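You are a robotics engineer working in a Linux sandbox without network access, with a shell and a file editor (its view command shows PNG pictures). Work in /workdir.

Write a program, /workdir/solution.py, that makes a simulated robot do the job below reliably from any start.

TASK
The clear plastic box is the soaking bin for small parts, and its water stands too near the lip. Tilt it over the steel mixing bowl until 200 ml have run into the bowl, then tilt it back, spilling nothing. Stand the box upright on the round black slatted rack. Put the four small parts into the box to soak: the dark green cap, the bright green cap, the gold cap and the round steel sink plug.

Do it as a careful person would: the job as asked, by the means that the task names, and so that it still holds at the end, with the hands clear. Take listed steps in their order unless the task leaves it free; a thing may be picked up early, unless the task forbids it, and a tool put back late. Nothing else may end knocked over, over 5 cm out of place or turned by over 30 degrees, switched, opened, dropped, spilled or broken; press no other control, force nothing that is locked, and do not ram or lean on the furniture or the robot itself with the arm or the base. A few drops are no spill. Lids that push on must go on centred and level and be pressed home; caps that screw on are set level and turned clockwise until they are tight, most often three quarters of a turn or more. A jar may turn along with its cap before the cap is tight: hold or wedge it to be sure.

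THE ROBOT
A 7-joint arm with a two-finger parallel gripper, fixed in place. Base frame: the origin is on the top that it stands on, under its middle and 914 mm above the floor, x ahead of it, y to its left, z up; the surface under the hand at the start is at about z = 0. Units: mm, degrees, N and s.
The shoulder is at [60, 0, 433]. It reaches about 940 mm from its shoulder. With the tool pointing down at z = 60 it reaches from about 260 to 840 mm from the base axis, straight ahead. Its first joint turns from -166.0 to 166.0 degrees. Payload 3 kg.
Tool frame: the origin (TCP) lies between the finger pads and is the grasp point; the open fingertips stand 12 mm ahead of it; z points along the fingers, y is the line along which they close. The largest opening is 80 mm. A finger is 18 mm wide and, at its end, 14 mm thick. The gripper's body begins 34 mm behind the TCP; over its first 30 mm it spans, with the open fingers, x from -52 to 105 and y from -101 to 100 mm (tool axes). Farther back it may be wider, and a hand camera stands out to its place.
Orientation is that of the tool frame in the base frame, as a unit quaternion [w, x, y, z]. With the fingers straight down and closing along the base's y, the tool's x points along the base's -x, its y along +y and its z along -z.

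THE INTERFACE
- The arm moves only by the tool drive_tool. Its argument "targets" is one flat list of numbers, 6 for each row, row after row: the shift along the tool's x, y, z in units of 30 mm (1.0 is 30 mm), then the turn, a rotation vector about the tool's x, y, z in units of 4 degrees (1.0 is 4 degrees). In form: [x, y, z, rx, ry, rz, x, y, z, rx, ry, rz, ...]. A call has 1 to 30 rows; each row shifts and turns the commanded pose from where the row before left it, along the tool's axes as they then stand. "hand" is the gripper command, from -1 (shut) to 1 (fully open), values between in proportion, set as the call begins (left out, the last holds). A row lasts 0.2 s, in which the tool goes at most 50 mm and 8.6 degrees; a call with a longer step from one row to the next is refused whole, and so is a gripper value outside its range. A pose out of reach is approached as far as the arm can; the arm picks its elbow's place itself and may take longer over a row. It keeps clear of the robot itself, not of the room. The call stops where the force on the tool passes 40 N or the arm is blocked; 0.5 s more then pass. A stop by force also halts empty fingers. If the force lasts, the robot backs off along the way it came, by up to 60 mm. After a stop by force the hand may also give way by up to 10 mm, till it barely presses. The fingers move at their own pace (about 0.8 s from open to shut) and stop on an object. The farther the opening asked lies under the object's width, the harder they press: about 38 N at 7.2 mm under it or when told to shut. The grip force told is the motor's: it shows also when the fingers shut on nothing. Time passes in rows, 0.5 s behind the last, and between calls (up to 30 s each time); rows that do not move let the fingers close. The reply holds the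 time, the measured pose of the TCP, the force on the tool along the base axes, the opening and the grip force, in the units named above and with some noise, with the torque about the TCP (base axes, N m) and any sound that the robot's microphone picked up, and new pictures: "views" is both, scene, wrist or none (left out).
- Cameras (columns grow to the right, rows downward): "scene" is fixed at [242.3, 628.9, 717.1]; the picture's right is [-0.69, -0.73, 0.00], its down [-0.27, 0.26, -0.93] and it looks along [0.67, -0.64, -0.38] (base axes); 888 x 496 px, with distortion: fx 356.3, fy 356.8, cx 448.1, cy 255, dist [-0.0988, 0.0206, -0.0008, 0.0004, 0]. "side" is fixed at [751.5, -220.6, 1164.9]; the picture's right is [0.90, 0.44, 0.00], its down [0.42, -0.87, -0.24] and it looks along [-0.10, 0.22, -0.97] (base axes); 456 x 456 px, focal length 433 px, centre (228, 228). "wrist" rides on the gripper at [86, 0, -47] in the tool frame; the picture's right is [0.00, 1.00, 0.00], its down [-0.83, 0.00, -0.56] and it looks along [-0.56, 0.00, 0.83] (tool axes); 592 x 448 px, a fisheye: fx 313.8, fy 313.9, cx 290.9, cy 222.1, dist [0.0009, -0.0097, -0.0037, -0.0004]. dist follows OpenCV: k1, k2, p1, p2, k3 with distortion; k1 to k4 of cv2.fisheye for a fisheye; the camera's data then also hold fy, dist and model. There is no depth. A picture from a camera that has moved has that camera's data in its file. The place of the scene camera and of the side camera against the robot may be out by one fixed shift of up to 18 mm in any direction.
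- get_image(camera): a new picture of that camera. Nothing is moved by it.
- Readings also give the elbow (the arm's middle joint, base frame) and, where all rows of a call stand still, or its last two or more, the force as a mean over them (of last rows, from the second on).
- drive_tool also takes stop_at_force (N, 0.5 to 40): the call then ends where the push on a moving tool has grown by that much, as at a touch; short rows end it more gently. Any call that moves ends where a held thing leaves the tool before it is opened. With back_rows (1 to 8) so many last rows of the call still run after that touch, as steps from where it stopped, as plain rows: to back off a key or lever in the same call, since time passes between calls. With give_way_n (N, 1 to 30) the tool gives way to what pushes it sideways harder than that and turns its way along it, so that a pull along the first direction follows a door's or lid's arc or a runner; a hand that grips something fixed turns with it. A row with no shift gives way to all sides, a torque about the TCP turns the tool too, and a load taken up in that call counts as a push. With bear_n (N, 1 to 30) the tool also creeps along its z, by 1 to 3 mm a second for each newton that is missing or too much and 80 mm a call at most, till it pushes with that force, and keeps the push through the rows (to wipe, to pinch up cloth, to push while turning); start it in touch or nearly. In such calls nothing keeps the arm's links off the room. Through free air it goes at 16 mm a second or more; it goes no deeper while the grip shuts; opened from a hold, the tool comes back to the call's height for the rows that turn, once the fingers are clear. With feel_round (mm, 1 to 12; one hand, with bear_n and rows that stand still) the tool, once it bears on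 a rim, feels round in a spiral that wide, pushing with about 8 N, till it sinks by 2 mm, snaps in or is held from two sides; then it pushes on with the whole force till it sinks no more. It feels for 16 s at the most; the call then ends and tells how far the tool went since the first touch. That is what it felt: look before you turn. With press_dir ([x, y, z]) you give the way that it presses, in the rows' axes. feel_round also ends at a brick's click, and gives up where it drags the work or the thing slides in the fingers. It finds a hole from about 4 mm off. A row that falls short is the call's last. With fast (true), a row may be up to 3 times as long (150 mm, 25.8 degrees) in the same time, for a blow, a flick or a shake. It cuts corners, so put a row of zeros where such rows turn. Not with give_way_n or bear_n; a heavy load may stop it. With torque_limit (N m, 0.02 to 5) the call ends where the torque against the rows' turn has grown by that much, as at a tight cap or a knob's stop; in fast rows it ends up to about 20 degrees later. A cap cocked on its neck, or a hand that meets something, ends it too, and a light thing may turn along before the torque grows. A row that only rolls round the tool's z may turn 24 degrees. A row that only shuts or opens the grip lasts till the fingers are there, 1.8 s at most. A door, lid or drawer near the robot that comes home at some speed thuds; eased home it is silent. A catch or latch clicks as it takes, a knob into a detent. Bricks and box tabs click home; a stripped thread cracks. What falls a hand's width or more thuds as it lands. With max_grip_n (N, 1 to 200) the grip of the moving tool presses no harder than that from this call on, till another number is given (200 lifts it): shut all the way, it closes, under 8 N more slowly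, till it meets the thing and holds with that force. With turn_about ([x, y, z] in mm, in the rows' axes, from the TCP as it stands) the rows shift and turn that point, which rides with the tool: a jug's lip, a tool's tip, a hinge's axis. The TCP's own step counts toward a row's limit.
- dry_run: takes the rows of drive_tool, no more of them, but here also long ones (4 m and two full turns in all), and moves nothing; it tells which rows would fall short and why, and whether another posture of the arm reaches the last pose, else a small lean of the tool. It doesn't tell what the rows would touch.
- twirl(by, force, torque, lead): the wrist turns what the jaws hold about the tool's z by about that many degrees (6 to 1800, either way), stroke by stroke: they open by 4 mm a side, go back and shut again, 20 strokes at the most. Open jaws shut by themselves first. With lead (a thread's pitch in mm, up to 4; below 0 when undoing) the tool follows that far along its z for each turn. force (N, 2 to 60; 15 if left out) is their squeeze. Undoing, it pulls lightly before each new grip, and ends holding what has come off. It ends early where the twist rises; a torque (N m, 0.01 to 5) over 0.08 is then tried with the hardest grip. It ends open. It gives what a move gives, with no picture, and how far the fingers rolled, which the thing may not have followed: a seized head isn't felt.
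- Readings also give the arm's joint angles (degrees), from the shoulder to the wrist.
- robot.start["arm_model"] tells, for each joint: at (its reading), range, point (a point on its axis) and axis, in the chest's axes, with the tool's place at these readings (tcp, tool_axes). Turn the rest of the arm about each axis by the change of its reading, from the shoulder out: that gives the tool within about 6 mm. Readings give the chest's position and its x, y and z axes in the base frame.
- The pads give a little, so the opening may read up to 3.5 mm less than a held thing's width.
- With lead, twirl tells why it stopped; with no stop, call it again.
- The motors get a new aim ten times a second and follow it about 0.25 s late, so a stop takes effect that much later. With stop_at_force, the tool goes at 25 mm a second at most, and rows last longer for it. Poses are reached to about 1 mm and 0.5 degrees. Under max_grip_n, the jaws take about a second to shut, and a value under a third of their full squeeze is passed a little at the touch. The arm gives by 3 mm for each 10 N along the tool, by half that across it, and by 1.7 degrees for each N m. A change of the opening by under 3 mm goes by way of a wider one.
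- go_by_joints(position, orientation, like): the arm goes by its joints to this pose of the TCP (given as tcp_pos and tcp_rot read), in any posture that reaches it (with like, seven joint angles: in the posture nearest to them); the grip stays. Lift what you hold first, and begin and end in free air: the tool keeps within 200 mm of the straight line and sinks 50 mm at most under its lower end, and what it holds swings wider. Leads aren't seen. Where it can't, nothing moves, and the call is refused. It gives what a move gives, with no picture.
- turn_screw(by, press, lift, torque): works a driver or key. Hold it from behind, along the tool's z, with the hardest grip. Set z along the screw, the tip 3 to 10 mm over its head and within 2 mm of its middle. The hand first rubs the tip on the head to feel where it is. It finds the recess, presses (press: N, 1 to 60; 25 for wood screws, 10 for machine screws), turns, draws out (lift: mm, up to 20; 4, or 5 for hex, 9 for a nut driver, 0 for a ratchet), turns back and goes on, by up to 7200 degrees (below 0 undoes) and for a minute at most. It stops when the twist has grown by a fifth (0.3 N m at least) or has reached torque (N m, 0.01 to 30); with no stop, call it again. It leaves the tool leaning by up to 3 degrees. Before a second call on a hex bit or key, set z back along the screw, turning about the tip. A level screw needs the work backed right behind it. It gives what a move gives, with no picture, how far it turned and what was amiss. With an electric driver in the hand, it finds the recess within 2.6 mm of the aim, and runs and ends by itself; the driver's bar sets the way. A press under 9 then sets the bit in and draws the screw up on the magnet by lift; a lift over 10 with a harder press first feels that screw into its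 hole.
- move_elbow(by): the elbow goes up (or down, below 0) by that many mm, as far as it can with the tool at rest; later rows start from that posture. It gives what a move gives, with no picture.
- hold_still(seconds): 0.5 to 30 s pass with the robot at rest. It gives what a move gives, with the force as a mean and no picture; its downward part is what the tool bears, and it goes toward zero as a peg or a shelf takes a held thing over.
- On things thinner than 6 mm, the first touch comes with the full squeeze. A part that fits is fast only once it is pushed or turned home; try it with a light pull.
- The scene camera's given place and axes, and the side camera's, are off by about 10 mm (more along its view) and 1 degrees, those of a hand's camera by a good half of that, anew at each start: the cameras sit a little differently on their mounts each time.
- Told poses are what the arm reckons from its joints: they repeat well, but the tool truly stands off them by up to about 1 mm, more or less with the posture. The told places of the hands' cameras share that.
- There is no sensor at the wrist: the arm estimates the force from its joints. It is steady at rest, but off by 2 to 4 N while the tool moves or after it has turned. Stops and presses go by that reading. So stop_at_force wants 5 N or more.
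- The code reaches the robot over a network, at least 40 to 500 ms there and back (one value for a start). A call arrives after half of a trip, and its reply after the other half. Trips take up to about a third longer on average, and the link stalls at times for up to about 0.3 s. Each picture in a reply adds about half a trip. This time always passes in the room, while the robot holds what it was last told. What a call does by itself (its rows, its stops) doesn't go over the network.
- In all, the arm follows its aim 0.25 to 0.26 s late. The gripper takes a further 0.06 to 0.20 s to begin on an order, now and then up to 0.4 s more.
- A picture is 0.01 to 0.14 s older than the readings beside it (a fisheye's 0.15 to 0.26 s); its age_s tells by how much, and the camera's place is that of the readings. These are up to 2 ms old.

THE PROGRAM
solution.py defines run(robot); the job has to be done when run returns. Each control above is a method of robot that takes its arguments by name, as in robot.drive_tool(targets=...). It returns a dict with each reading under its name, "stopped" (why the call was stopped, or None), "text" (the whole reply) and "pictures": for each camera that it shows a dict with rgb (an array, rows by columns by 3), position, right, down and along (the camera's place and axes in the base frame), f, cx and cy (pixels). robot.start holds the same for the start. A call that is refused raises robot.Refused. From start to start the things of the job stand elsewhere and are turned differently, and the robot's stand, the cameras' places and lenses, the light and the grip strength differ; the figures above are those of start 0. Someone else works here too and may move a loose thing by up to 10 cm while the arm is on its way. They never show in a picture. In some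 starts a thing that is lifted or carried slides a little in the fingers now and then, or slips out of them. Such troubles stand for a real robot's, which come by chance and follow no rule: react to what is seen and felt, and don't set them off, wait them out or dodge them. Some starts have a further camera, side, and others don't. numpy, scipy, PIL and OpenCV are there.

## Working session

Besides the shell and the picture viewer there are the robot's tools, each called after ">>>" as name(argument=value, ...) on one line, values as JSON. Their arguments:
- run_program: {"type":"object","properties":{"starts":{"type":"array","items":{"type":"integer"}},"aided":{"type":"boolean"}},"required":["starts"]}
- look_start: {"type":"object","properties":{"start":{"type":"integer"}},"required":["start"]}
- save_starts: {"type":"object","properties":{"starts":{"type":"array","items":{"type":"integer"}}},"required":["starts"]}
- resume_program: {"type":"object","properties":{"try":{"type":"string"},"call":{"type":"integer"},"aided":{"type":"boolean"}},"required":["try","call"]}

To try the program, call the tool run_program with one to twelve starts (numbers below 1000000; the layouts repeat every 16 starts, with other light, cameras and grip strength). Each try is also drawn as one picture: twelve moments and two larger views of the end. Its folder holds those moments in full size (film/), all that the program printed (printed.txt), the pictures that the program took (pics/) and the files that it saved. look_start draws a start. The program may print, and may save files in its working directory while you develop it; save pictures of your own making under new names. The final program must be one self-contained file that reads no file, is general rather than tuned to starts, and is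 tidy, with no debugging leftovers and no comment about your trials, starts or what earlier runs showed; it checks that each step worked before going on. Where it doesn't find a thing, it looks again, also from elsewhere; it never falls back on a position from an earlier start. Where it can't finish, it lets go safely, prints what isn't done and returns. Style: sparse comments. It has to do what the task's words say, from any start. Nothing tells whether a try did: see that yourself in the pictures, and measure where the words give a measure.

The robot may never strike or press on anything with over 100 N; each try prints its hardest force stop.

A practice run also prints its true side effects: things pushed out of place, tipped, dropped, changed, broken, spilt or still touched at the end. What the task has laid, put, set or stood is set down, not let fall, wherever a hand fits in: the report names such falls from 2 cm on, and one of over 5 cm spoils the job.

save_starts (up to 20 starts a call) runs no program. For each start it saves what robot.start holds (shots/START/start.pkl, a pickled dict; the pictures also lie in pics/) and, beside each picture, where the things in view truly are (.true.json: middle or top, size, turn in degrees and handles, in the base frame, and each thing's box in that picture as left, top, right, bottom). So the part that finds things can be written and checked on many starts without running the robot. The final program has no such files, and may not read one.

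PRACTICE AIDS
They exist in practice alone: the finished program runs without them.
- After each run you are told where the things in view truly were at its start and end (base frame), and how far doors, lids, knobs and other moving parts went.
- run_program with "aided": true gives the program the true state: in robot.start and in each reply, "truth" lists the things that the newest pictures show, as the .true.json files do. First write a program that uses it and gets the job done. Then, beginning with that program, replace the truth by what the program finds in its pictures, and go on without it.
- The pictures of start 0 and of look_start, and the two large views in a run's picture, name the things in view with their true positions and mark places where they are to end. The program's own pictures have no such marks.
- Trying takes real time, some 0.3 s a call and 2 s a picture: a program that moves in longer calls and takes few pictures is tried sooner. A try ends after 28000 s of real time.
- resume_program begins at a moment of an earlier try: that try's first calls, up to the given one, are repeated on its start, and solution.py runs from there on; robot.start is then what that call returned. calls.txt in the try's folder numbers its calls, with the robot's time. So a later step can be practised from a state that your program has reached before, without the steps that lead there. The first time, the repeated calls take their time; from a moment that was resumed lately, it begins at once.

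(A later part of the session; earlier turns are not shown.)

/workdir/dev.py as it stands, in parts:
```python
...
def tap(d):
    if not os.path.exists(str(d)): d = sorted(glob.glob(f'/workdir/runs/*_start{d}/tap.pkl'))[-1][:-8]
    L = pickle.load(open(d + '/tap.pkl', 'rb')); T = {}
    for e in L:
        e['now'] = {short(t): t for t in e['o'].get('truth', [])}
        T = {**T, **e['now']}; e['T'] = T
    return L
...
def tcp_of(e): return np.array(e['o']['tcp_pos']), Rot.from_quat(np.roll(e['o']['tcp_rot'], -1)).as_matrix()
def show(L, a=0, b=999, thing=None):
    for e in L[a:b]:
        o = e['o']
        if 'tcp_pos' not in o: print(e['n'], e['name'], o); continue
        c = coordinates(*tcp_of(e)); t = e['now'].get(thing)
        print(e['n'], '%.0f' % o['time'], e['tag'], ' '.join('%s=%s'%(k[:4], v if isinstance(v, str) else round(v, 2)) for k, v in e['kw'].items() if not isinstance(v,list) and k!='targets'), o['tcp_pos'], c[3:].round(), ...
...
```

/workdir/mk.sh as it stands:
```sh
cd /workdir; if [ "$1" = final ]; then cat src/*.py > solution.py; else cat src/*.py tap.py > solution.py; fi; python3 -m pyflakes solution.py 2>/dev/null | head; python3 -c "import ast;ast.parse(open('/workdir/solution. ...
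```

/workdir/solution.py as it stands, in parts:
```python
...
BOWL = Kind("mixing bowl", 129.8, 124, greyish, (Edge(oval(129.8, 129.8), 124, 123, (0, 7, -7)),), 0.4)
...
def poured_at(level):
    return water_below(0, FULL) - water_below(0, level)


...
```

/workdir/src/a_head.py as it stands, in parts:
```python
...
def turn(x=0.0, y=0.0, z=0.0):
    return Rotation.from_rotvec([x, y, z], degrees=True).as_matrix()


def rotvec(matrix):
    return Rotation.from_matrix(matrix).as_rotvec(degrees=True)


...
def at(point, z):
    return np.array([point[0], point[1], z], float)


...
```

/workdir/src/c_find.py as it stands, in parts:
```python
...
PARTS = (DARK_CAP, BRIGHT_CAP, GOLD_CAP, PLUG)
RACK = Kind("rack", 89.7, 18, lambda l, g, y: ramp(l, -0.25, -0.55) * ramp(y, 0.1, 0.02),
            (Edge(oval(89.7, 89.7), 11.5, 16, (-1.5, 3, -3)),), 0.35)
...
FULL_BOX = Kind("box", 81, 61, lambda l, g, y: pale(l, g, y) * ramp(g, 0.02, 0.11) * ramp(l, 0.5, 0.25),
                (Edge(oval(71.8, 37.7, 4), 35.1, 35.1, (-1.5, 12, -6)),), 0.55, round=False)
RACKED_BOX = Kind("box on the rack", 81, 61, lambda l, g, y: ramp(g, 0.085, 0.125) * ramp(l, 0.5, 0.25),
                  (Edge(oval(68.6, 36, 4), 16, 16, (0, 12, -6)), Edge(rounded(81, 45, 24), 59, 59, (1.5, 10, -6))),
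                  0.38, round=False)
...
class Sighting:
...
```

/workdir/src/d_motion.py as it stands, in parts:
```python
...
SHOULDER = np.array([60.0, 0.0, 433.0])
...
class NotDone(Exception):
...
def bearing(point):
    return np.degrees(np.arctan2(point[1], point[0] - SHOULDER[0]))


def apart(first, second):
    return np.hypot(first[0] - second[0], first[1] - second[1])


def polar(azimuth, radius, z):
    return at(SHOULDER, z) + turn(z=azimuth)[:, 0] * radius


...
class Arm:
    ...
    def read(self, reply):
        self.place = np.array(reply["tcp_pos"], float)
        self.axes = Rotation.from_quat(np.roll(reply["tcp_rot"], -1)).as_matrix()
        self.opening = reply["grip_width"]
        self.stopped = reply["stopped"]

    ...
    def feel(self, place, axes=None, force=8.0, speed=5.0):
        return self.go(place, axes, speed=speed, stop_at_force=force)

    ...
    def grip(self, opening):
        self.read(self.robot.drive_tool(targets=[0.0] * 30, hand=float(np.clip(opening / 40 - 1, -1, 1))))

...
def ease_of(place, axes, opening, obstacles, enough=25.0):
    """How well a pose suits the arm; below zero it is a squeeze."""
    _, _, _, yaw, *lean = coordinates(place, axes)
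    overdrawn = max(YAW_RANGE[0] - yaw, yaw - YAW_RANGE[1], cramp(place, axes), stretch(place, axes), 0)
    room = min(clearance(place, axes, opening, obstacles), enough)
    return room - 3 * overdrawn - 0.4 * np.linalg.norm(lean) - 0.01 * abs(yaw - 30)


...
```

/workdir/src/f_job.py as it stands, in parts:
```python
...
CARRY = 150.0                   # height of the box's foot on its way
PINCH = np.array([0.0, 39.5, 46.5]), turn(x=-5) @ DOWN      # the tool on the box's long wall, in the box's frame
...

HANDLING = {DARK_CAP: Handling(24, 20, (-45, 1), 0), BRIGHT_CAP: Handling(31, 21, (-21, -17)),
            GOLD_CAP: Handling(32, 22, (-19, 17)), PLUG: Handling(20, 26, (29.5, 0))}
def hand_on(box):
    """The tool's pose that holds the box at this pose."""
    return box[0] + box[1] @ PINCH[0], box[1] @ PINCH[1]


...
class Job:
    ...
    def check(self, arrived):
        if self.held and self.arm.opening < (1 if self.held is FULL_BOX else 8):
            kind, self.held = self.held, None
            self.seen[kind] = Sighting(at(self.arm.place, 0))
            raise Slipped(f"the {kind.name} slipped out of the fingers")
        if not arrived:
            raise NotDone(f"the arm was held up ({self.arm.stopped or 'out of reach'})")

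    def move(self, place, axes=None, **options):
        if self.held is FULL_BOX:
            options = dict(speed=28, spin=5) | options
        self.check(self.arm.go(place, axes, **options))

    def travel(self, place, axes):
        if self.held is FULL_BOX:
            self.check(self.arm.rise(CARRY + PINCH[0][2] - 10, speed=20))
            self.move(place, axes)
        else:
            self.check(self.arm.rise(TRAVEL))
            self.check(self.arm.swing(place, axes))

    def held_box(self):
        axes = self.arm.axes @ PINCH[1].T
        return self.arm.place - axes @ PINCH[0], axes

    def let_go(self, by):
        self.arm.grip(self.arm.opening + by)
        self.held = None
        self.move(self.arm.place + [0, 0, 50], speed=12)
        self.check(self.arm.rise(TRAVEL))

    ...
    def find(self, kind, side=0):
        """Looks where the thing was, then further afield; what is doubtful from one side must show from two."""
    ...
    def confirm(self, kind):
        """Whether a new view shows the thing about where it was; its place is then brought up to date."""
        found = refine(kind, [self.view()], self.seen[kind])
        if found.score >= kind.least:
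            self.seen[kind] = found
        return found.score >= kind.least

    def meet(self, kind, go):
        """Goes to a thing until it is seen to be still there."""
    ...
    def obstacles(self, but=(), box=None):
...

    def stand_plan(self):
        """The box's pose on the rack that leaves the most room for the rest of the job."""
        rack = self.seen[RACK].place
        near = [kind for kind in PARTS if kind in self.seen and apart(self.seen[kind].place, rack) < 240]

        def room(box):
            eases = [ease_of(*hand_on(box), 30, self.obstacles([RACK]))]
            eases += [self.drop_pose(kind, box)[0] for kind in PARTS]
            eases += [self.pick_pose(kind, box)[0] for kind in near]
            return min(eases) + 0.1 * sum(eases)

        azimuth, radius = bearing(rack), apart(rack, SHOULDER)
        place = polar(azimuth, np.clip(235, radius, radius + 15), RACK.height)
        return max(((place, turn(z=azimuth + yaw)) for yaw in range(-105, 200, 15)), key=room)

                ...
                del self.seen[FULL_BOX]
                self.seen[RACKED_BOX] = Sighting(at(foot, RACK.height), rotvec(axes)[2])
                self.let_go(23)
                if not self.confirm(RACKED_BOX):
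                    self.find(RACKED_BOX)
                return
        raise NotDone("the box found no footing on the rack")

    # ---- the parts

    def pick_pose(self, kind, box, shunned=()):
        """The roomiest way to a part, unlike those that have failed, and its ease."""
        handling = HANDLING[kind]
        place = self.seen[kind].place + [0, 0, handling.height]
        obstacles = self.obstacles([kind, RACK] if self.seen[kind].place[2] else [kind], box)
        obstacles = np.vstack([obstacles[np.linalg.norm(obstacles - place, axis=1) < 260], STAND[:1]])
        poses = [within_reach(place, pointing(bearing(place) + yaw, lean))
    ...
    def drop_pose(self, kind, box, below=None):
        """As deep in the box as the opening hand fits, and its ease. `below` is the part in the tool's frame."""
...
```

```bash
cd /workdir; cat tap.py dev.py ana.py; ls runs | tail -20; cat probe.py | head -50
```

```text
# development tap
import inspect, pickle, time, traceback
LOG = []
class Tap:
    def __init__(s, robot):
        s.r = robot; s.start = robot.start; s.Refused = robot.Refused; s.n = 0; s.job = None
        s.note('start', {}, robot.start)
    def note(s, name, kw, o):
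        tag = [f.function for f in inspect.stack(0)][2:]
        tag = '/'.join(t for t in tag[:tag.index('run') if 'run' in tag else 0][::-1] if t not in ('call', 'picture', 'follow', 'view', 'attempt', '<lambda>', '<genexpr>', '<listcomp>'))
        d = {k: v for k, v in o.items() if k != 'pictures'}
        if 'wrist' in (o.get('pictures') or {}):
            p = dict(o['pictures']['wrist']); p['png'] = cv2.imencode('.png', p.pop('rgb'))[1].tobytes(); d['wrist'] = p
        j = s.job
        st = {} if j is None else dict(mount=j.mount.copy(), neutral=j.neutral, held=j.held and j.held.name, hold=(-PINCH[0] @ PINCH[1], PINCH[1].T) if j.held is FULL_BOX else None, box=j.seen[RACKED_BOX].pose() if RACKED_BOX in j.seen else None, seen={k.name: (v.place, v.yaw, v.score) for k, v in j.seen.items()})
        LOG.append(dict(n=s.n, name=name, tag=tag, kw={k: (v if k != 'targets' else len(v) // 6) for k, v in kw.items()}, o=d, state=st, cpu=time.process_time()))
    def __getattr__(s, name):
        def call(**kw):
            o = getattr(s.r, name)(**kw); s.n += 1; s.note(name, kw, o); return o
        return call
_init = Job.__init__
def _tapped(self, robot):
    _init(self, robot); robot.job = self
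Job.__init__ = _tapped
_run = run
def run(robot):
    try:
        _run(Tap(robot))
    except Exception:
        traceback.print_exc(); print(traceback.format_exc()[-900:])
    finally:
        pickle.dump(LOG, open('tap.pkl', 'wb'))
import os; os.environ["OMP_NUM_THREADS"]="1"; os.environ["OPENBLAS_NUM_THREADS"]="1"
import glob, pickle, os, sys, time
import numpy as np
for f in sorted(glob.glob('/workdir/src/*.py')):
    exec(compile(open(f).read(), f, 'exec'))
def load(d):
    log = pickle.load(open(d + '/log.pkl', 'rb'))
    mount = np.zeros(6)
    if os.path.exists(d + '/mount.npy'): mount[:] = np.load(d + '/mount.npy')
    V = {}; T = {}
    for tag, o in log:
        V.setdefault(tag, []).append(View(o['pictures']['wrist'], o['grip_width'], mount))
        for t in o.get('truth', []):
            n = t['name']
            if n == 'lid': n = 'gold' if t['size'][2] > 19 else 'bright'
            n = {'food box': 'box', 'steel mixing bowl': 'bowl', 'trivet': 'rack', 'green bottle cap': 'dark'}.get(n, n)
            T[n] = t
    return V, T, mount
DIRS = sorted(glob.glob('/workdir/runs/00[56]_start*'), key=lambda d: int(d.split('start')[1]))
def u8(a): return np.clip(a, 0, 255).astype(np.uint8)
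def tile(ims, cols, out, rgb=True):
    ims = [u8(i if i.ndim == 3 else np.dstack([i] * 3)) for i in ims]
    h = max(i.shape[0] for i in ims); w = max(i.shape[1] for i in ims)
    M = np.zeros(((len(ims) + cols - 1) // cols * h, cols * w, 3), np.uint8)
    for k, i in enumerate(ims): M[k // cols * h:k // cols * h + i.shape[0], k % cols * w:k % cols * w + i.shape[1]] = i
    cv2.imwrite(out, M[:, :, ::-1])
from scipy.optimize import minimize
BOX = FULL_BOX; SOAKER = RACKED_BOX
KINDS = dict(dark=DARK_CAP, bright=BRIGHT_CAP, gold=GOLD_CAP, plug=PLUG, rack=RACK, bowl=BOWL, box=BOX)
np.set_printoptions(precision=2, suppress=True, linewidth=200)
import json
def pic(f, mount, opening=3, neutral=None):
    p = json.load(open(f[:-4] + '.json')); p['rgb'] = cv2.imread(f)[:, :, ::-1].copy()
    return View(p, opening, mount, neutral)
def toolpose(v):
    R = v.told_axes @ CAMERA_AXES.T
    return v.told_place - R @ CAMERA_PLACE, R
def draw(im, px, col=(255, 0, 0), s=1):
    for u, w in px: cv2.circle(im, (int((u + .5) * s * 16 - 8), int((w + .5) * s * 16 - 8)), 14, col, -1, cv2.LINE_AA, 4)

from scipy.spatial.transform import Rotation as Rot
def short(t):
    n = t['name']
    if n == 'lid': n = 'gold' if max(t['size']) > 32.5 else 'bright'
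    return {'food box': 'box', 'steel mixing bowl': 'bowl', 'trivet': 'rack', 'green bottle cap': 'dark'}.get(n, n)
def tap(d):
    if not os.path.exists(str(d)): d = sorted(glob.glob(f'/workdir/runs/*_start{d}/tap.pkl'))[-1][:-8]
    L = pickle.load(open(d + '/tap.pkl', 'rb')); T = {}
    for e in L:
        e['now'] = {short(t): t for t in e['o'].get('truth', [])}
        T = {**T, **e['now']}; e['T'] = T
    return L
def rgb_of(e): return cv2.imdecode(np.frombuffer(e['o']['wrist']['png'], np.uint8), 1)
def view_of(e, L=None):
    st = (L[-1] if L else e)['state']
    return View(dict(e['o']['wrist'], rgb=rgb_of(e)), e['o']['grip_width'], st.get('mount', np.zeros(6)), st.get('neutral'))
def tcp_of(e): return np.array(e['o']['tcp_pos']), Rot.from_quat(np.roll(e['o']['tcp_rot'], -1)).as_matrix()
def show(L, a=0, b=999, thing=None):
    for e in L[a:b]:
        o = e['o']
        if 'tcp_pos' not in o: print(e['n'], e['name'], o); continue
        c = coordinates(*tcp_of(e)); t = e['now'].get(thing)
        print(e['n'], '%.0f' % o['time'], e['tag'], ' '.join('%s=%s'%(k[:4], v if isinstance(v, str) else round(v, 2)) for k, v in e['kw'].items() if not isinstance(v,list) and k!='targets'), o['tcp_pos'], c[3:].round(), 'w', o['grip_width'], 'F', o['wrist_force'][2], (o['stopped'] or '')[15:50], (t['centre'], t['yaw'], t['tilt'], t['foot_top_z']) if t else '')
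def sheet(L, ns, cols=3, scale=1, out='/workdir/v/m.png'):
    ims = []
    for n in ns:
        im = cv2.resize(rgb_of(L[n]), None, fx=scale, fy=scale, interpolation=cv2.INTER_AREA); cv2.putText(im, str(n), (2, 14), 0, .5, (255, 255, 0)); ims.append(im)
    tile(ims, cols, out)
def plug_set(key='plug', zmax=300):
    out = []
    for d in sorted(glob.glob('/workdir/runs/0*/tap.pkl')):
        L = tap(d[:-8])
        if L[-1]['state'].get('neutral') is None: continue
        for e in L:
            t = e['now'].get(key)
            if 'wrist' in e['o'] and t and t['foot_top_z'][0] == 0 and t['tilt'] == 0 and e['o']['tcp_pos'][2] < zmax and e['o']['gripper_force'] < 10:
                out.append((d[-11:-8], e, L, t))
    return out
from dev import *
PN=('dark','bright','gold','plug')
def inbox(T,k):
    b=T['box']; return (np.array(T[k]['centre'])-at(b['centre'],18))
def ana(d,verbose=True):
    L=tap(d); print('==',str(d)[-14:],'calls',len(L))
    prev={}; held=None; rels=[]
    for i,e in enumerate(L):
        o=e['o']
        if 'tcp_pos' not in o: continue
        p,R=tcp_of(e); msgs=[]
        if o['stopped'] and not('stand_box/feel' in e['tag'] and 63<p[2]<66.5): msgs.append('STOP z=%.0f '%p[2]+o['stopped'][15:45])
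        for l in o['text'].split('\n'):
            if any(w in l for w in ('short by','sound','microphone','heard','thud')): msgs.append(l[:110])
        for k,t in e['now'].items():
            if k not in PN+('box','rack','bowl'): continue
            if k in PN and 'put_in/let_go' in e['tag'] and not verbose: prev.pop(k,0); continue
            c=np.array(t['centre']); r=(c-p)@R
            if k in prev:
                c0,r0,t0,g0,n0=prev[k]
                dw=np.linalg.norm(c-c0); dr=np.linalg.norm(r-r0)
                grip=o['gripper_force']>10 and np.linalg.norm(r)<60 and e['state'].get('held')
                if dw>2.5 and (dr>2.6 or not grip): msgs.append('%s %s %s->%s tilt %s%s'%(k,'SLID %s'%(r-r0).round() if grip and g0 else 'moved',c0.astype(int).tolist(),c.astype(int).tolist(),t['tilt'],'' if n0==e['n']-1 else ' since %d'%n0))
            prev[k]=(c,r,t,o['gripper_force']>10 and np.linalg.norm(r)<60 and e['state'].get('held'),e['n'])
        if e['tag'].endswith('put_in/let_go/grip'): rels.append(round(p[2]-18))
        if msgs: print(' ',e['n'],e['tag'][-20:],'; '.join(msgs))
    T=L[-1]['T']; st=L[-1]['state']
    if st['box'] is not None:
        B=st['box'][1]; y=rotvec(B)[2]; ty=y+wrap(T['box']['yaw']-y,-90,180); B=turn(z=ty)
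        print('  z',rels,'box-rack',(np.array(T['box']['centre'])-T['rack']['centre'])[:2],'err',(st['box'][0]-at(T['box']['centre'],18)).round(),round(y-ty),[((inbox(T,k)@B).round().astype(int).tolist(),T[k]['tilt']) for k in PN])
if __name__=='__main__':
    for d in sys.argv[2:]: ana(d,sys.argv[1]=='v')
012_start145
012_start146
012_start147
012_start148
012_start149
012_start150
012_start151
012_start152
012_start153
012_start154
012_start155
013_start148
014_start148
015_start148
016_start149
017_start149
018_start155
019_start161
019_start164
019_start166

def run(robot):
    job = Job(robot); arm = job.arm
    job.hold = -PINCH[0] @ PINCH[1], PINCH[1].T
    place, axes = job.held_box(); yaw = rotvec(axes)[2]; lip = place + axes @ LIP
    def weigh():
        out = []
        p, R = job.pour_pose(lip, yaw, 0)
        for dz in (30, -30, 30, -30):
            arm.go(p + [0, 0, 30 + dz], R, speed=15); arm.go(p + [0, 0, 30], R, speed=8)
            o = robot.hold_still(seconds=4); arm.read(o)
            out.append((o['mean force'][2] if 'mean force' in o else o['wrist_force'][2], o['ft_torque']))
        print(out)
        arm.go(p, R, speed=15)
    arm.go(*job.pour_pose(lip, yaw, 0))
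    tilts = (0, 15, 32, 44.3, 0)
    for a, b in zip(tilts, tilts[1:]):
        arm.follow(lambda t: job.pour_pose(lip, yaw, a + t * (b - a)), spin=0.6 if 15 <= a < b else 2)
        if b == 44.3: arm.read(robot.hold_still(seconds=6))
    arm.go(*job.pour_pose(lip, yaw, 0))
```

```bash
cd /workdir; sh mk.sh final; python3 - <<'E'
from dev import *
L=tap(166)
idx=[i for i,e in enumerate(L) if 'stand_box' in e['tag']]
show(L,idx[0]+3,idx[-1]+3,'box')
for i in idx[-8:]:
    print(L[i]['n'],L[i]['o']['wrist_force'],L[i]['o']['ft_torque'], L[i]['now'].get('rack',{}).get('centre'))
E
```

```text
40 126 stand_box/meet/hover_over_rack/move/go  [302.8, -130.0, 99.5] [39. -4. -1.] w 2.9 F -4.9  ([309.0, -167.0, 82.0], -169.0, 2, [48.0, 116.0])
41 127 stand_box/meet/confirm view=wrist [302.8, -129.9, 99.6] [39. -4. -1.] w 2.9 F -4.9  ([309.0, -167.0, 82.0], -169.0, 2, [48.0, 116.0])
42 129 stand_box/feel/go stop=8.0 [302.2, -129.7, 77.7] [39. -4. -1.] w 2.9 F -1.9  ([309.0, -167.0, 60.0], -169.0, 2, [26.0, 94.0])
43 133 stand_box/feel/go stop=5 [303.5, -130.5, 67.2] [39. -4. -1.] w 2.9 F -1.0 16: the force on the tool changed b ([310.0, -168.0, 50.0], -169.0, 2, [17.0, 83.0])
44 135 stand_box/let_go/grip hand=-0.35 [303.7, -130.5, 67.2] [39. -4. -1.] w 25.8 F 0.2  ([308.0, -159.0, 48.0], -170.0, 0, [18.0, 79.0])
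45 137 stand_box/let_go/move/go  [302.8, -130.6, 116.7] [39. -4.  2.] w 25.8 F -0.6  ([305.0, -157.0, 48.0], -168.0, 0, [18.0, 79.0])
46 139 stand_box/let_go/rise/go  [303.1, -131.0, 175.2] [39. -4.  9.] w 25.8 F -0.1  ([305.0, -157.0, 48.0], -168.0, 0, [18.0, 79.0])
47 140 stand_box/confirm view=wrist [303.2, -131.0, 175.1] [39. -4.  9.] w 25.8 F -0.1  ([305.0, -157.0, 48.0], -168.0, 0, [18.0, 79.0])
48 142 soak/find/look_at/travel/swing  [591.6, 4.1, 259.5] [-0. -0.  0.] w 25.8 F -1.3  ([305.0, -157.0, 48.0], -168.0, 0, [18.0, 79.0])
49 143 soak/find/look_at view=wrist [591.2, 3.3, 260.0] [-0. -0. -0.] w 25.8 F -1.0  ([305.0, -157.0, 48.0], -168.0, 0, [18.0, 79.0])
40 [2.1, 1.8, -4.9] [0.37, 0.46, -0.65] [310.0, -170.0, 9.0]
41 [2.1, 1.9, -4.9] [0.34, 0.43, -0.67] [310.0, -170.0, 9.0]
42 [0.2, -0.2, -1.9] [0.11, 0.01, 0.01] [310.0, -170.0, 9.0]
43 [-0.3, 0.3, -1.0] [0.06, 0.0, -0.02] [310.0, -170.0, 9.0]
44 [0.1, -0.2, 0.2] [-0.01, -0.04, -0.06] [310.0, -170.0, 9.0]
45 [-0.2, 1.0, -0.6] [-0.08, 0.08, -0.01] [310.0, -170.0, 9.0]
46 [-0.2, -1.6, -0.1] [0.33, -0.02, -0.06] [310.0, -170.0, 9.0]
47 [-0.6, -1.5, -0.1] [0.23, -0.06, -0.07] [310.0, -170.0, 9.0]
```

>>> run_program(starts=[200])

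```text
start 200: the program ran to its end; ended at 310 s after 130 calls; force stops 0; side effects: none; picture: runs/020_start200/film.png
truly, at the start (base frame, mm): food box middle [655.0, -189.0, 30.0], turned 158.0 degrees; steel mixing bowl middle [936.0, -73.0, 63.0], turned -80.0 degrees; trivet middle [422.0, -126.0, 9.0], turned -96.0 degrees; green bottle cap middle [720.0, 0.0, 8.0], turned -180.0 degrees; plug middle [708.0, 94.0, 14.0], turned -149.0 degrees; lid middle [500.0, 10.0, 10.0], turned -180.0 degrees; lid middle [400.0, 20.0, 9.0], turned -180.0 degrees
truly, at the end (base frame, mm): food box middle [421.0, -127.0, 48.0], turned -171.0 degrees; steel mixing bowl middle [936.0, -73.0, 63.0], turned -80.0 degrees; trivet middle [422.0, -126.0, 9.0], turned -96.0 degrees; green bottle cap middle [376.0, -152.0, 30.0], turned -146.0 degrees; plug middle [450.0, -123.0, 38.0], turned -87.0 degrees; lid middle [399.0, -115.0, 32.0], turned 8.0 degrees; lid middle [405.0, -148.0, 31.0], turned 171.0 degrees; white enamel bowl middle [125.0, -265.0, 39.0], turned -180.0 degrees
```

View /workdir/runs/020_start200/film.png

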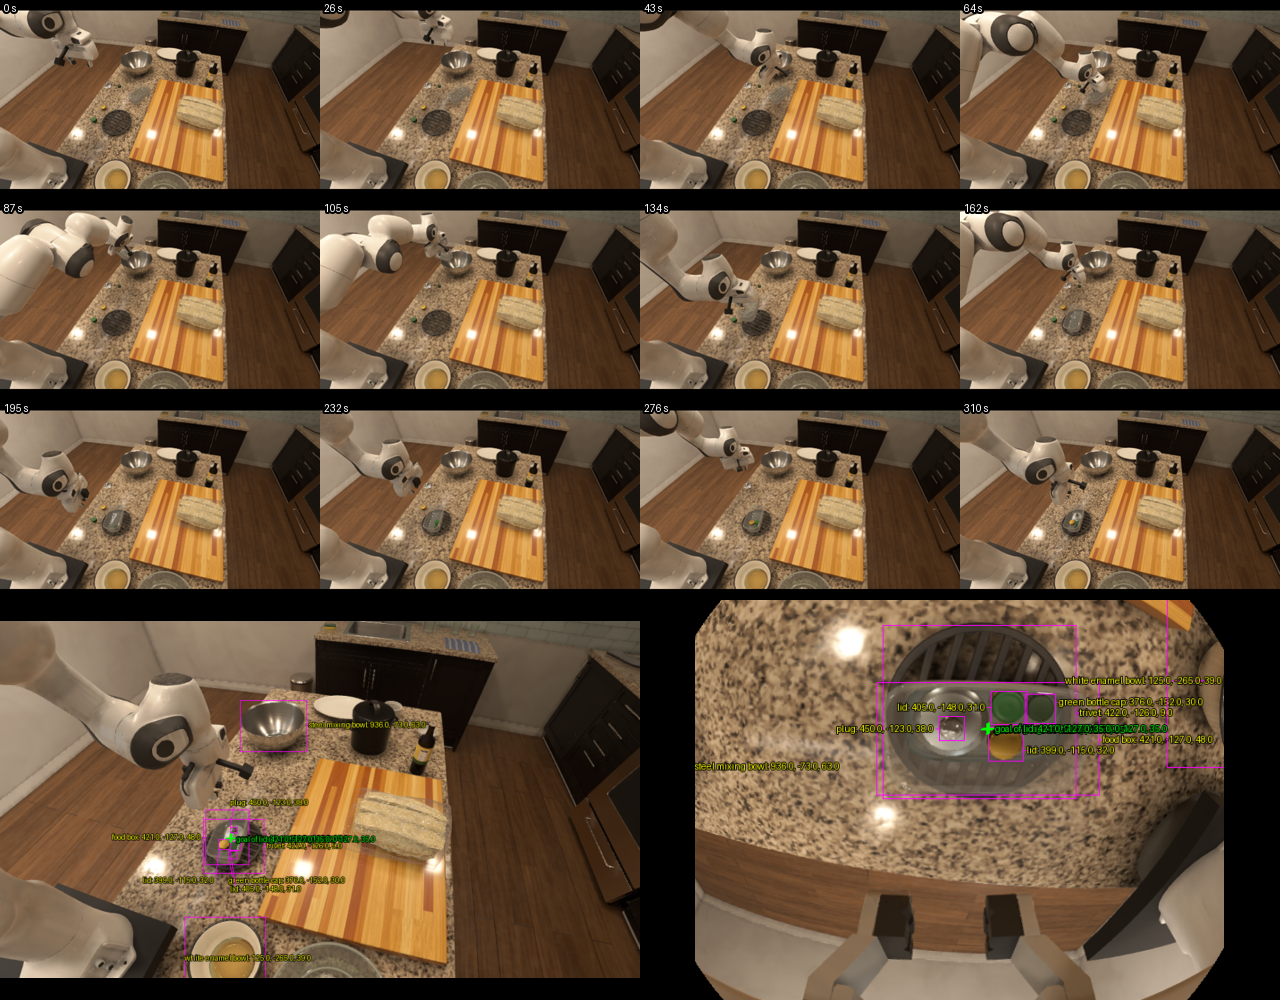

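```bash
cd /workdir; python3 - <<'E'
from dev import *
for d in sorted(glob.glob('runs/0*/tap.pkl')):
    L=tap(d[:-8])
    idx=[i for i,e in enumerate(L) if e['tag'].startswith('stand_box/let_go/grip') or e['tag'].startswith('stand_box/grip')]
    if not idx: continue
    i=idx[0]
    try:
        a,b,c=[L[k]['now']['box'] for k in (i-1,i,i+2)]
    except KeyError: continue
    p,R=tcp_of(L[i-1]); B=R@PINCH[1].T
    print(d[5:-8],'z',p[2],'lean',rotvec(turn(z=-rotvec(B)[2])@B).round(1),'in hand',((np.array(a['centre'])-p)@B).round(1),a['tilt'],a['foot_top_z'],'open',((np.array(b['centre'])-a['centre'])@B).round(),b['yaw']-a['yaw'],'up',((np.array(c['centre'])-b['centre'])@B).round(),c['yaw']-b['yaw'],L[i-1]['o']['grip_width'],L[i]['o']['grip_width'],L[i-1]['o']['wrist_force'])
E
```

```text
008_start116 z 64.9 lean [-0.1  0.   0. ] in hand [ 10.3 -38.9 -16. ] 0 [18.0, 79.0] open [ 0.  0. -1.] 0.0 up [0. 0. 0.] 0.0 2.9 25.9 [-0.3, 1.3, -1.6]
010_start128 z 64.6 lean [-0.1 -0.2  0. ] in hand [  0.7 -38.5 -16.6] 0 [18.0, 79.0] open [0. 0. 0.] 0.0 up [0. 0. 0.] 0.0 2.9 25.8 [0.0, 0.3, -0.2]
010_start129 z 65.2 lean [-0.  -0.1  0. ] in hand [ -1.4 -39.2 -16.2] 0 [18.0, 79.0] open [-1.  1. -1.] 0.0 up [0. 0. 0.] 0.0 2.7 25.9 [-1.2, 1.0, -1.0]
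010_start131 z 64.8 lean [-0.2  0.1  0. ] in hand [  0.7 -39.6 -15.9] 0 [18.0, 80.0] open [ 0.  0. -1.] 0.0 up [0. 0. 0.] 0.0 3.0 25.7 [-0.3, -0.7, -1.6]
010_start133 z 64.1 lean [-0.  -0.2 -0. ] in hand [ -0.6 -38.  -16.1] 0 [18.0, 79.0] open [0. 0. 0.] 1.0 up [0. 0. 0.] 0.0 3.0 25.7 [0.6, -0.7, -1.4]
010_start135 z 64.5 lean [ 0.   0.1 -0. ] in hand [  0.5 -38.8 -16.5] 0 [18.0, 79.0] open [0. 0. 0.] 0.0 up [0. 0. 0.] 0.0 2.9 25.9 [0.5, -0.7, -2.0]
010_start137 z 65.7 lean [ 0.1 -0.  -0. ] in hand [ -0.1 -38.  -16.6] 0 [18.0, 79.0] open [-0. -0. -1.] 0.0 up [0. 0. 0.] 0.0 2.9 25.8 [0.8, 1.0, -1.3]
010_start142 z 65.2 lean [-0.1  0.  -0. ] in hand [  0.3 -38.5 -16.2] 0 [18.0, 80.0] open [ 0.  0. -1.] 0.0 up [0. 0. 0.] 0.0 2.8 25.8 [-0.7, 0.6, -3.2]
010_start143 z 65.5 lean [-0.2 -0.2 -0. ] in hand [  0.6 -39.  -16.6] 1 [18.0, 81.0] open [ 1.  0. -1.] 0.0 up [0. 0. 0.] 0.0 2.6 25.7 [0.0, 0.1, -2.3]
012_start144 z 65.2 lean [-0. -0.  0.] in hand [ -0.7 -38.2 -16.2] 0 [18.0, 80.0] open [-0.  0. -1.] 0.0 up [0. 0. 0.] 0.0 2.9 25.7 [0.8, 0.2, -0.1]
012_start145 z 64.7 lean [0. 0. 0.] in hand [ -1.1 -38.  -16.7] 0 [18.0, 79.0] open [0. 0. 0.] 0.0 up [0. 0. 0.] 0.0 3.0 25.8 [0.8, -0.8, -1.7]
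012_start146 z 64.4 lean [ 0.1 -0.   0. ] in hand [  0.5 -38.4 -16.3] 0 [18.0, 79.0] open [0. 0. 0.] 0.0 up [0. 0. 0.] 0.0 3.0 25.9 [-0.6, -0.9, 5.2]
012_start147 z 64.3 lean [-0.1  0.   0. ] in hand [ -0.2 -38.8 -16.4] 0 [18.0, 79.0] open [0. 0. 0.] -1.0 up [0. 0. 0.] 0.0 2.7 25.8 [-0.2, -0.6, -2.0]
012_start148 z 64.9 lean [0.1 0.  0. ] in hand [ -0.4 -39.  -16.8] 0 [18.0, 79.0] open [0. 0. 0.] 0.0 up [0. 0. 0.] 0.0 2.9 25.9 [1.1, -0.1, -0.8]
012_start149 z 64.5 lean [ 0.2 -0.1 -0. ] in hand [ -1.4 -38.4 -16.4] 0 [18.0, 79.0] open [0. 0. 0.] 0.0 up [0. 0. 0.] 0.0 2.8 25.8 [-0.1, -0.5, -0.3]
012_start150 z 65.1 lean [-0.2 -0.2 -0. ] in hand [  0.5 -38.9 -16.2] 0 [18.0, 80.0] open [-0.  0. -1.] 0.0 up [0. 0. 0.] 0.0 3.0 25.9 [-1.0, -0.1, -2.2]
012_start151 z 64.9 lean [-0.1 -0.2 -0. ] in hand [ -1.2 -38.2 -16. ] 0 [18.0, 80.0] open [-0.  0. -1.] 0.0 up [0. 0. 0.] 0.0 2.9 25.9 [0.1, -1.5, 1.9]
012_start152 z 65.0 lean [-0.2  0.1  0. ] in hand [  0.1 -37.9 -16.1] 0 [18.0, 79.0] open [ 1. -1. -1.] 0.0 up [0. 0. 0.] 0.0 2.8 25.8 [-0.4, -2.9, -3.3]
012_start153 z 64.8 lean [-0.  -0.2 -0. ] in hand [ -0.6 -38.4 -15.8] 0 [18.0, 79.0] open [-0.  0. -1.] 0.0 up [0. 0. 0.] 0.0 2.9 25.7 [3.9, 1.9, -2.5]
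012_start154 z 64.2 lean [-0.2 -0.  -0. ] in hand [ -4.5 -38.9 -16.3] 0 [18.0, 79.0] open [0. 0. 0.] 0.0 up [0. 0. 0.] 0.0 3.0 25.7 [0.7, 0.6, 6.3]
012_start155 z 64.3 lean [-0.  -0.2 -0. ] in hand [ -0.5 -38.7 -16.3] 0 [18.0, 79.0] open [0. 0. 0.] 0.0 up [0. 0. 0.] 0.0 2.7 25.8 [0.2, -0.3, -1.3]
019_start161 z 64.9 lean [-0. -0. -0.] in hand [ -0.3 -37.9 -15.9] 0 [18.0, 80.0] open [-0.  0. -1.] 0.0 up [0. 0. 0.] 0.0 3.1 25.8 [0.5, -1.7, -0.2]
019_start164 z 64.5 lean [ 0.2 -0.4  0. ] in hand [ -0.4 -38.7 -16.4] 0 [18.0, 79.0] open [0. 0. 0.] 0.0 up [0. 0. 0.] 0.0 3.0 25.7 [0.7, 1.0, -0.3]
019_start166 z 67.2 lean [1.4 1.4 0. ] in hand [ -0.3 -38.5 -16.2] 2 [17.0, 83.0] open [-0.  9. -2.] -1.0 up [-3.  3. -0.] 2.0 2.9 25.8 [-0.3, 0.3, -1.0]
```

```bash
cd /workdir; cat > slide.py <<'E'
from dev import *
NM={'box':'box','dark green cap':'dark','bright green cap':'bright','gold cap':'gold','sink plug':'plug'}
def slides(d):
    L=tap(d); out=[]; cur=None
    for e in L:
        h=e['state'].get('held')
        if 'tcp_pos' not in e['o']: continue
        if h and 'let_go' not in e['tag'] and 'feel' not in e['tag']:
            k=NM.get(h); t=e['now'].get(k)
            if not t: continue
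            p,R=tcp_of(e); r=(np.array(t['centre'])-p)@R
            if cur is None or cur[0]!=k: cur=[k,[],[]]; out.append(cur)
            cur[1].append(r); cur[2].append(e['o']['grip_width'])
        elif not h: cur=None
    print(d[-12:],' '.join('%s %s w%.1f'%(k,np.ptp(r,axis=0).round().astype(int).tolist(),np.ptp(w)) for k,r,w in out))
for d in sys.argv[1:]: slides(d)
E
python3 slide.py runs/010_* runs/012_* runs/019_*
```

```text
010_start128 
010_start129 
010_start131 
010_start133 
010_start135 
010_start137 
010_start142 
010_start143 
012_start144 
012_start145 
012_start146 
012_start147 
012_start148 
012_start149 
012_start150 
012_start151 
012_start152 
012_start153 
012_start154 
012_start155 
019_start161 box [2, 2, 1] w0.0 dark [1, 1, 0] w0.0 bright [1, 1, 1] w0.0 gold [0, 1, 1] w0.3 plug [1, 2, 0] w0.0
019_start164 box [1, 1, 1] w0.0 dark [1, 1, 1] w0.0 bright [1, 1, 1] w0.3 gold [1, 1, 0] w0.0 plug [1, 1, 0] w0.0
019_start166 box [2, 1, 1] w0.0 dark [1, 0, 1] w0.0 bright [1, 1, 1] w0.0 gold [1, 1, 1] w0.0 plug [0, 0, 1] w0.0
```

```bash
cd /workdir; cat > slide.py <<'E'
from dev import *
def slides(d):
    L=tap(d); out=[]; cur=None
    for e in L:
        if 'tcp_pos' not in e['o']: continue
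        p,R=tcp_of(e)
        near=[(np.linalg.norm(np.array(t['centre'])-p),k) for k,t in e['now'].items() if k in('box','dark','bright','gold','plug') and (k=='box')==(e['o']['grip_width']<6)]
        if e['o']['gripper_force']>10 and near and min(near)[0]<55:
            k=min(near)[1]; t=e['now'][k]
            if 'feel' in e['tag']: continue
            r=(np.array(t['centre'])-p)@R
            if cur is None or cur[0]!=k: cur=[k,[],[]]; out.append(cur)
            cur[1].append(r); cur[2].append(e['o']['grip_width'])
        elif e['o']['gripper_force']<10: cur=None
    print(d[-12:],' '.join('%s %s w%.1f'%(k,''.join(map(str,np.ptp(r,axis=0).round().astype(int).tolist())),np.ptp(w)) for k,r,w in out))
if __name__=='__main__':
    for d in sys.argv[1:]: slides(d)
E
python3 slide.py runs/010_* runs/012_* runs/019_*
```

```text
010_start128 box 111 w0.0 dark 111 w0.0 bright 101 w0.0 gold 111 w0.2 plug 111 w0.0
010_start129 box 111 w0.3 dark 110 w0.0 bright 110 w0.0 gold 111 w0.0 plug 111 w0.0
010_start131 box 121 w0.0 dark 110 w0.0 bright 211 w0.0 gold 121 w0.0 plug 120 w0.0
010_start133 box 212 w0.0 dark 121 w0.0 bright 211 w0.0 gold 121 w0.0 plug 111 w0.0
010_start135 box 111 w0.0 dark 011 w0.0 bright 010 w0.0 gold 111 w0.0 plug 111 w0.0
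010_start137 box 222 w0.0 dark 111 w0.0 bright 110 w0.0 gold 100 w0.0 plug 201 w0.0
010_start142 box 111 w0.0 dark 111 w0.0 bright 110 w0.0 gold 111 w0.0 plug 111 w0.0
010_start143 box 121 w0.4 dark 111 w0.0 bright 111 w0.0 gold 001 w0.0 plug 111 w0.0
012_start144 box 111 w0.0 dark 111 w0.0 bright 110 w0.0 gold 010 w0.0 plug 111 w0.0
012_start145 box 111 w0.0 dark 110 w0.0 bright 101 w0.0 gold 111 w0.0
012_start146 box 111 w0.0 dark 111 w0.0 bright 111 w0.0 gold 012 w0.3 plug 000 w0.0 plug 000 w0.0 plug 111 w0.0
012_start147 box 222 w0.2 dark 111 w0.2 bright 011 w0.0 gold 111 w0.0 plug 111 w0.2
012_start148 box 111 w0.0 dark 111 w0.0 bright 111 w0.2 gold 111 w0.0 plug 000 w0.0 plug 111 w0.0
012_start149 box 211 w0.0 dark 111 w0.0 bright 121 w0.0 gold 121 w0.0 plug 111 w0.0
012_start150 box 111 w0.0 dark 111 w0.0 bright 111 w0.0 gold 111 w0.0
012_start151 box 111 w0.0 dark 111 w0.0 bright 111 w0.0 gold 101 w0.0 plug 111 w0.0
012_start152 box 111 w0.2 dark 111 w0.2 bright 111 w0.0 gold 111 w0.0 plug 111 w0.3
012_start153 box 111 w0.0 dark 111 w0.1 bright 111 w0.2 gold 011 w0.0 plug 111 w0.0
012_start154 box 111 w0.0 dark 011 w0.0 bright 111 w0.0 gold 111 w0.0 plug 111 w0.0
012_start155 box 221 w0.4 dark 111 w0.0 bright 111 w0.0 gold 110 w0.0 plug 111 w0.0
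019_start161 box 221 w0.0 dark 110 w0.0 bright 111 w0.0 gold 022 w0.7 plug 121 w0.0
019_start164 box 111 w0.0 dark 111 w0.0 bright 111 w0.3 gold 110 w0.0 plug 111 w0.0
019_start166 box 211 w0.0 dark 111 w0.0 bright 111 w0.0 gold 111 w0.0 plug 101 w0.0
```

```bash
cd /workdir; python3 - <<'E'
import re
p='src/f_job.py'; s=open(p).read()
a=s.index('    def stand_plan(self):'); b=s.index('    # ---- the parts')
s=s[:a]+'''    def on_rack(self, yaw):
        """The box's pose on the rack, at this yaw against its bearing."""
        rack = self.seen[RACK].place
        azimuth, radius = bearing(rack), apart(rack, SHOULDER)
        return polar(azimuth, np.clip(235, radius, radius + 15), RACK.height), turn(z=azimuth + yaw)

    def room_left(self, yaw):
        """How well the box, stood at this yaw, suits the rest of the job."""
        box = self.on_rack(yaw)
        eases = [ease_of(*hand_on(box), 30, self.obstacles([RACK]))]
        eases += [self.drop_pose(kind, box)[0] for kind in PARTS]
        eases += [self.pick_pose(kind, box)[0] for kind in PARTS
                  if kind in self.seen and apart(self.seen[kind].place, box[0]) < 240]
        return min(eases) + 0.1 * sum(eases)

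    def hover_over_rack(self, yaw):
        place, axes = hand_on(self.on_rack(yaw))
        self.travel(place + [0, 0, CARRY - 40], axes)
        self.move(place + [0, 0, 35], axes, speed=20)

    def stand_box(self):
        for attempt in range(4):
            self.find(RACK, attempt)
            yaw = max(range(-105, 200, 15), key=self.room_left)
            self.meet(RACK, partial(self.hover_over_rack, yaw))
            place, axes = hand_on(self.on_rack(yaw))
            if self.arm.feel(place + [0, 0, 14], axes):
                self.arm.feel(place - [0, 0, 6], axes, force=5, speed=1)
            self.check(True)
            foot, axes = self.held_box()
            if self.arm.stopped and foot[2] < RACK.height + 16:
                del self.seen[FULL_BOX]
                self.seen[RACKED_BOX] = Sighting(at(foot, RACK.height), rotvec(axes)[2])
                self.release_box()
                if not self.confirm(RACKED_BOX):
                    self.find(RACKED_BOX)
                return
        raise NotDone("the box found no footing on the rack")

    def release_box(self):
        """Sinks with a loose grip first, or the rim may hang on the outer pad and be dragged along."""
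        self.arm.grip(self.arm.opening + 4)
        self.arm.feel(self.arm.place - [0, 0, 3], speed=1)
        self.let_go(19)

'''+s[b:]
s=s.replace("(-45, 1), 0)","(-43, 0), 0)")
open(p,'w').write(s)
E
python3 - <<'E'
from dev import *
class R: start=dict(tcp_pos=[400,0,300],tcp_rot=[0,0,1,0],grip_width=80,stopped=None)
j=Job(R)
for r,yaw in ((430,0),(430,90),(300,45),(700,10)):
  box=(polar(-10,r,18),turn(z=yaw))
  print([round(j.drop_pose(k,box)[1][0][2]-18) for k in PARTS])
E
sh mk.sh; grep -n "^3[0-9]\|^4[0-5]" runs/019_start166/calls.txt | head -20
```

```text
[56, 42, 40, 32]
[56, 42, 40, 32]
[56, 42, 40, 32]
[56, 42, 40, 32]
30:30 74.9 s drive_tool
31:31 79.2 s drive_tool
32:32 84.7 s drive_tool
33:33 91.4 s hold_still
34:34 97.2 s drive_tool
35:35 99.9 s hold_still
36:36 100.7 s drive_tool
37:37 106.2 s drive_tool
38:38 107.1 s drive_tool
39:39 123.5 s drive_tool
40:40 125.7 s drive_tool
41:41 126.6 s drive_tool
42:42 129.0 s drive_tool
43:43 132.9 s drive_tool
44:44 134.7 s drive_tool
45:45 137.0 s drive_tool
```

```bash
cd /workdir; cat > fault.py <<'E'

# fault injection
_rng = np.random.default_rng(int(time.time()))
def _shift(job, kind):
    a = _rng.uniform(0, 2 * np.pi); d = _rng.uniform(60, 100) * np.array([np.cos(a), np.sin(a), 0])
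    job.seen[kind] = Sighting(job.seen[kind].place + d, job.seen[kind].yaw + _rng.uniform(-20, 20) * (not kind.round)); print('fault', kind.name, d.round())
_tb, _pour, _hover, _tilt = Job.take_box, Job.pour, Job.hover_over_rack, Job.tilt
def tb(self): _shift(self, FULL_BOX); _tb(self)
def po(self): _shift(self, BOWL); _pour(self); _shift(self, RACK)
def hv(self, yaw):
    if not hasattr(self, 'f1'): self.f1 = 1; _shift(self, RACK)
    _hover(self, yaw)
def ti(self, plan, a, b):
    self.f2 = getattr(self, 'f2', 0) + 1
    if self.f2 <= 2: a, b = max(a - 7, 0), max(b - 7, 0)
    _tilt(self, plan, a, b)
_li = level_in
def level_in(*a):
    l = _li(*a); print('level', l, l and poured_at(l)); return l
Job.take_box, Job.pour, Job.hover_over_rack, Job.tilt = tb, po, hv, ti
Job.soak = lambda self, kind: None
E
cat src/*.py tap.py fault.py > solution.py
```

```text
(no output)
```

>>> run_program(starts=[166,168,171,173], aided=true)

```text
start 166: the program ran to its end; ended at 238 s after 79 calls; force stops 0; side effects: none; picture: runs/021_start166/film.png
truly, at the start (base frame, mm): food box middle [630.0, -128.0, 30.0], turned -48.0 degrees; steel mixing bowl middle [884.0, -95.0, 63.0], turned -5.0 degrees; trivet middle [310.0, -170.0, 9.0], turned 88.0 degrees; green bottle cap middle [620.0, 0.0, 8.0], turned -180.0 degrees; plug middle [484.0, 77.0, 14.0], turned 27.0 degrees; lid middle [400.0, 10.0, 10.0], turned -180.0 degrees; lid middle [300.0, 20.0, 9.0], turned -180.0 degrees
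truly, at the end (base frame, mm): food box middle [311.0, -168.0, 48.0], turned 41.0 degrees; steel mixing bowl middle [884.0, -95.0, 63.0], turned -5.0 degrees; trivet middle [310.0, -170.0, 9.0], turned 88.0 degrees; green bottle cap middle [620.0, 0.0, 8.0], turned -180.0 degrees; plug middle [484.0, 77.0, 14.0], turned 27.0 degrees; lid middle [400.0, 10.0, 10.0], turned -180.0 degrees; lid middle [300.0, 20.0, 9.0], turned -180.0 degrees; white enamel bowl middle [25.0, -265.0, 39.0], turned -180.0 degrees; butcher block board middle [440.0, -515.0, 19.0], turned 180.0 degrees; kataifi pastry strip middle [421.0, -592.0, 126.0]; kataifi pastry strip middle [421.0, -589.0, 114.0]; kataifi pastry strip middle [466.0, -593.0, 128.0]; kataifi pastry strip middle [462.0, -601.0, 117.0]; clear plastic bag middle [463.0, -599.0, 88.0]; kataifi pastry bundle middle [465.0, -595.0, 74.0]
fault box [ 8. 67.  0.]
fault mixing bowl [-63.  38.   0.]
level 16.40000000000001 179.62562303250405
level 11.800000000000002 221.3262458706066
fault rack [-11. -88.   0.]
fault rack [71. 55.  0.]

start 168: the program ran to its end; ended at 231 s after 78 calls; force stops 0; side effects: none; picture: runs/021_start168/film.png
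truly, at the start (base frame, mm): food box middle [655.0, -189.0, 30.0], turned 158.0 degrees; steel mixing bowl middle [936.0, -73.0, 63.0], turned -80.0 degrees; trivet middle [422.0, -126.0, 9.0], turned -96.0 degrees; green bottle cap middle [720.0, 0.0, 8.0], turned 180.0 degrees; plug middle [708.0, 94.0, 14.0], turned -149.0 degrees; lid middle [500.0, 10.0, 10.0], turned 180.0 degrees; lid middle [400.0, 20.0, 9.0], turned 180.0 degrees
truly, at the end (base frame, mm): food box middle [421.0, -125.0, 48.0], turned -169.0 degrees; steel mixing bowl middle [936.0, -73.0, 63.0], turned -80.0 degrees; trivet middle [422.0, -126.0, 9.0], turned -96.0 degrees; green bottle cap middle [720.0, 0.0, 8.0], turned 180.0 degrees; plug middle [708.0, 94.0, 14.0], turned -149.0 degrees; lid middle [500.0, 10.0, 10.0], turned 180.0 degrees; lid middle [400.0, 20.0, 9.0], turned 180.0 degrees; white enamel bowl middle [125.0, -265.0, 39.0], turned 180.0 degrees
fault box [-54. -41.   0.]
fault mixing bowl [-37. -50.   0.]
level 18.400000000000013 161.17466499070875
level 12.000000000000004 219.5353619985716
fault rack [76. 38.  0.]
fault rack [-62.  34.   0.]

start 171: the program ran to its end; ended at 95 s after 40 calls; force stops 0; side effects: none; picture: runs/021_start171/film.png
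truly, at the start (base frame, mm): food box middle [609.0, 374.0, 30.0], turned -36.0 degrees; steel mixing bowl middle [702.0, 626.0, 63.0], turned -125.0 degrees; trivet middle [409.0, 193.0, 9.0], turned -29.0 degrees; green bottle cap middle [509.0, 509.0, 8.0], turned -135.0 degrees; plug middle [377.0, 458.0, 14.0], turned -111.0 degrees; lid middle [346.0, 361.0, 10.0], turned -135.0 degrees; lid middle [269.0, 297.0, 9.0], turned -135.0 degrees; kataifi pastry strip middle [787.0, -51.0, 126.0]; kataifi pastry strip middle [785.0, -48.0, 114.0]; kataifi pastry strip middle [819.0, -18.0, 128.0]; kataifi pastry strip middle [823.0, -27.0, 117.0]; white enamel bowl middle [276.0, -99.0, 39.0], turned -135.0 degrees; butcher block board middle [746.0, 18.0, 19.0], turned -135.0 degrees
truly, at the end (base frame, mm): food box middle [608.0, 374.0, 30.0], turned -36.0 degrees; steel mixing bowl middle [702.0, 626.0, 63.0], turned -125.0 degrees; trivet middle [409.0, 193.0, 9.0], turned -29.0 degrees; green bottle cap middle [509.0, 509.0, 8.0], turned -135.0 degrees; plug middle [377.0, 458.0, 14.0], turned -111.0 degrees; lid middle [346.0, 361.0, 10.0], turned -135.0 degrees; lid middle [269.0, 297.0, 9.0], turned -135.0 degrees; butcher block board middle [746.0, 18.0, 19.0], turned -135.0 degrees; kataifi pastry strip middle [857.0, 6.0, 126.0]; kataifi pastry strip middle [819.0, -18.0, 128.0]; kataifi pastry strip middle [856.0, 6.0, 114.0]; kataifi pastry strip middle [823.0, -27.0, 117.0]
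fault box [93.  3.  0.]
fault mixing bowl [-29.  58.   0.]
Not done: the pour and all after it, as there is nowhere to look from.

start 173: the program ran to its end; ended at 244 s after 81 calls; force stops 0; side effects: none; picture: runs/021_start173/film.png
truly, at the start (base frame, mm): food box middle [572.0, 326.0, 30.0], turned -150.0 degrees; steel mixing bowl middle [638.0, 669.0, 63.0], turned 129.0 degrees; trivet middle [308.0, 130.0, 9.0], turned 37.0 degrees; green bottle cap middle [474.0, 474.0, 8.0], turned -135.0 degrees; plug middle [338.0, 458.0, 14.0], turned 171.0 degrees; lid middle [311.0, 325.0, 10.0], turned -135.0 degrees; lid middle [233.0, 262.0, 9.0], turned -135.0 degrees
truly, at the end (base frame, mm): food box middle [308.0, 132.0, 48.0], turned 163.0 degrees; steel mixing bowl middle [638.0, 669.0, 63.0], turned 129.0 degrees; trivet middle [308.0, 130.0, 9.0], turned 37.0 degrees; green bottle cap middle [474.0, 474.0, 8.0], turned -135.0 degrees; plug middle [338.0, 458.0, 14.0], turned 171.0 degrees; lid middle [311.0, 325.0, 10.0], turned -135.0 degrees; lid middle [233.0, 262.0, 9.0], turned -135.0 degrees; white enamel bowl middle [240.0, -134.0, 39.0], turned -135.0 degrees
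fault box [-54. -41.   0.]
fault mixing bowl [-37. -50.   0.]
level 16.60000000000001 177.78911551548072
level 11.800000000000002 221.3262458706066
fault rack [76. 38.  0.]
fault rack [-62.  34.   0.]
```

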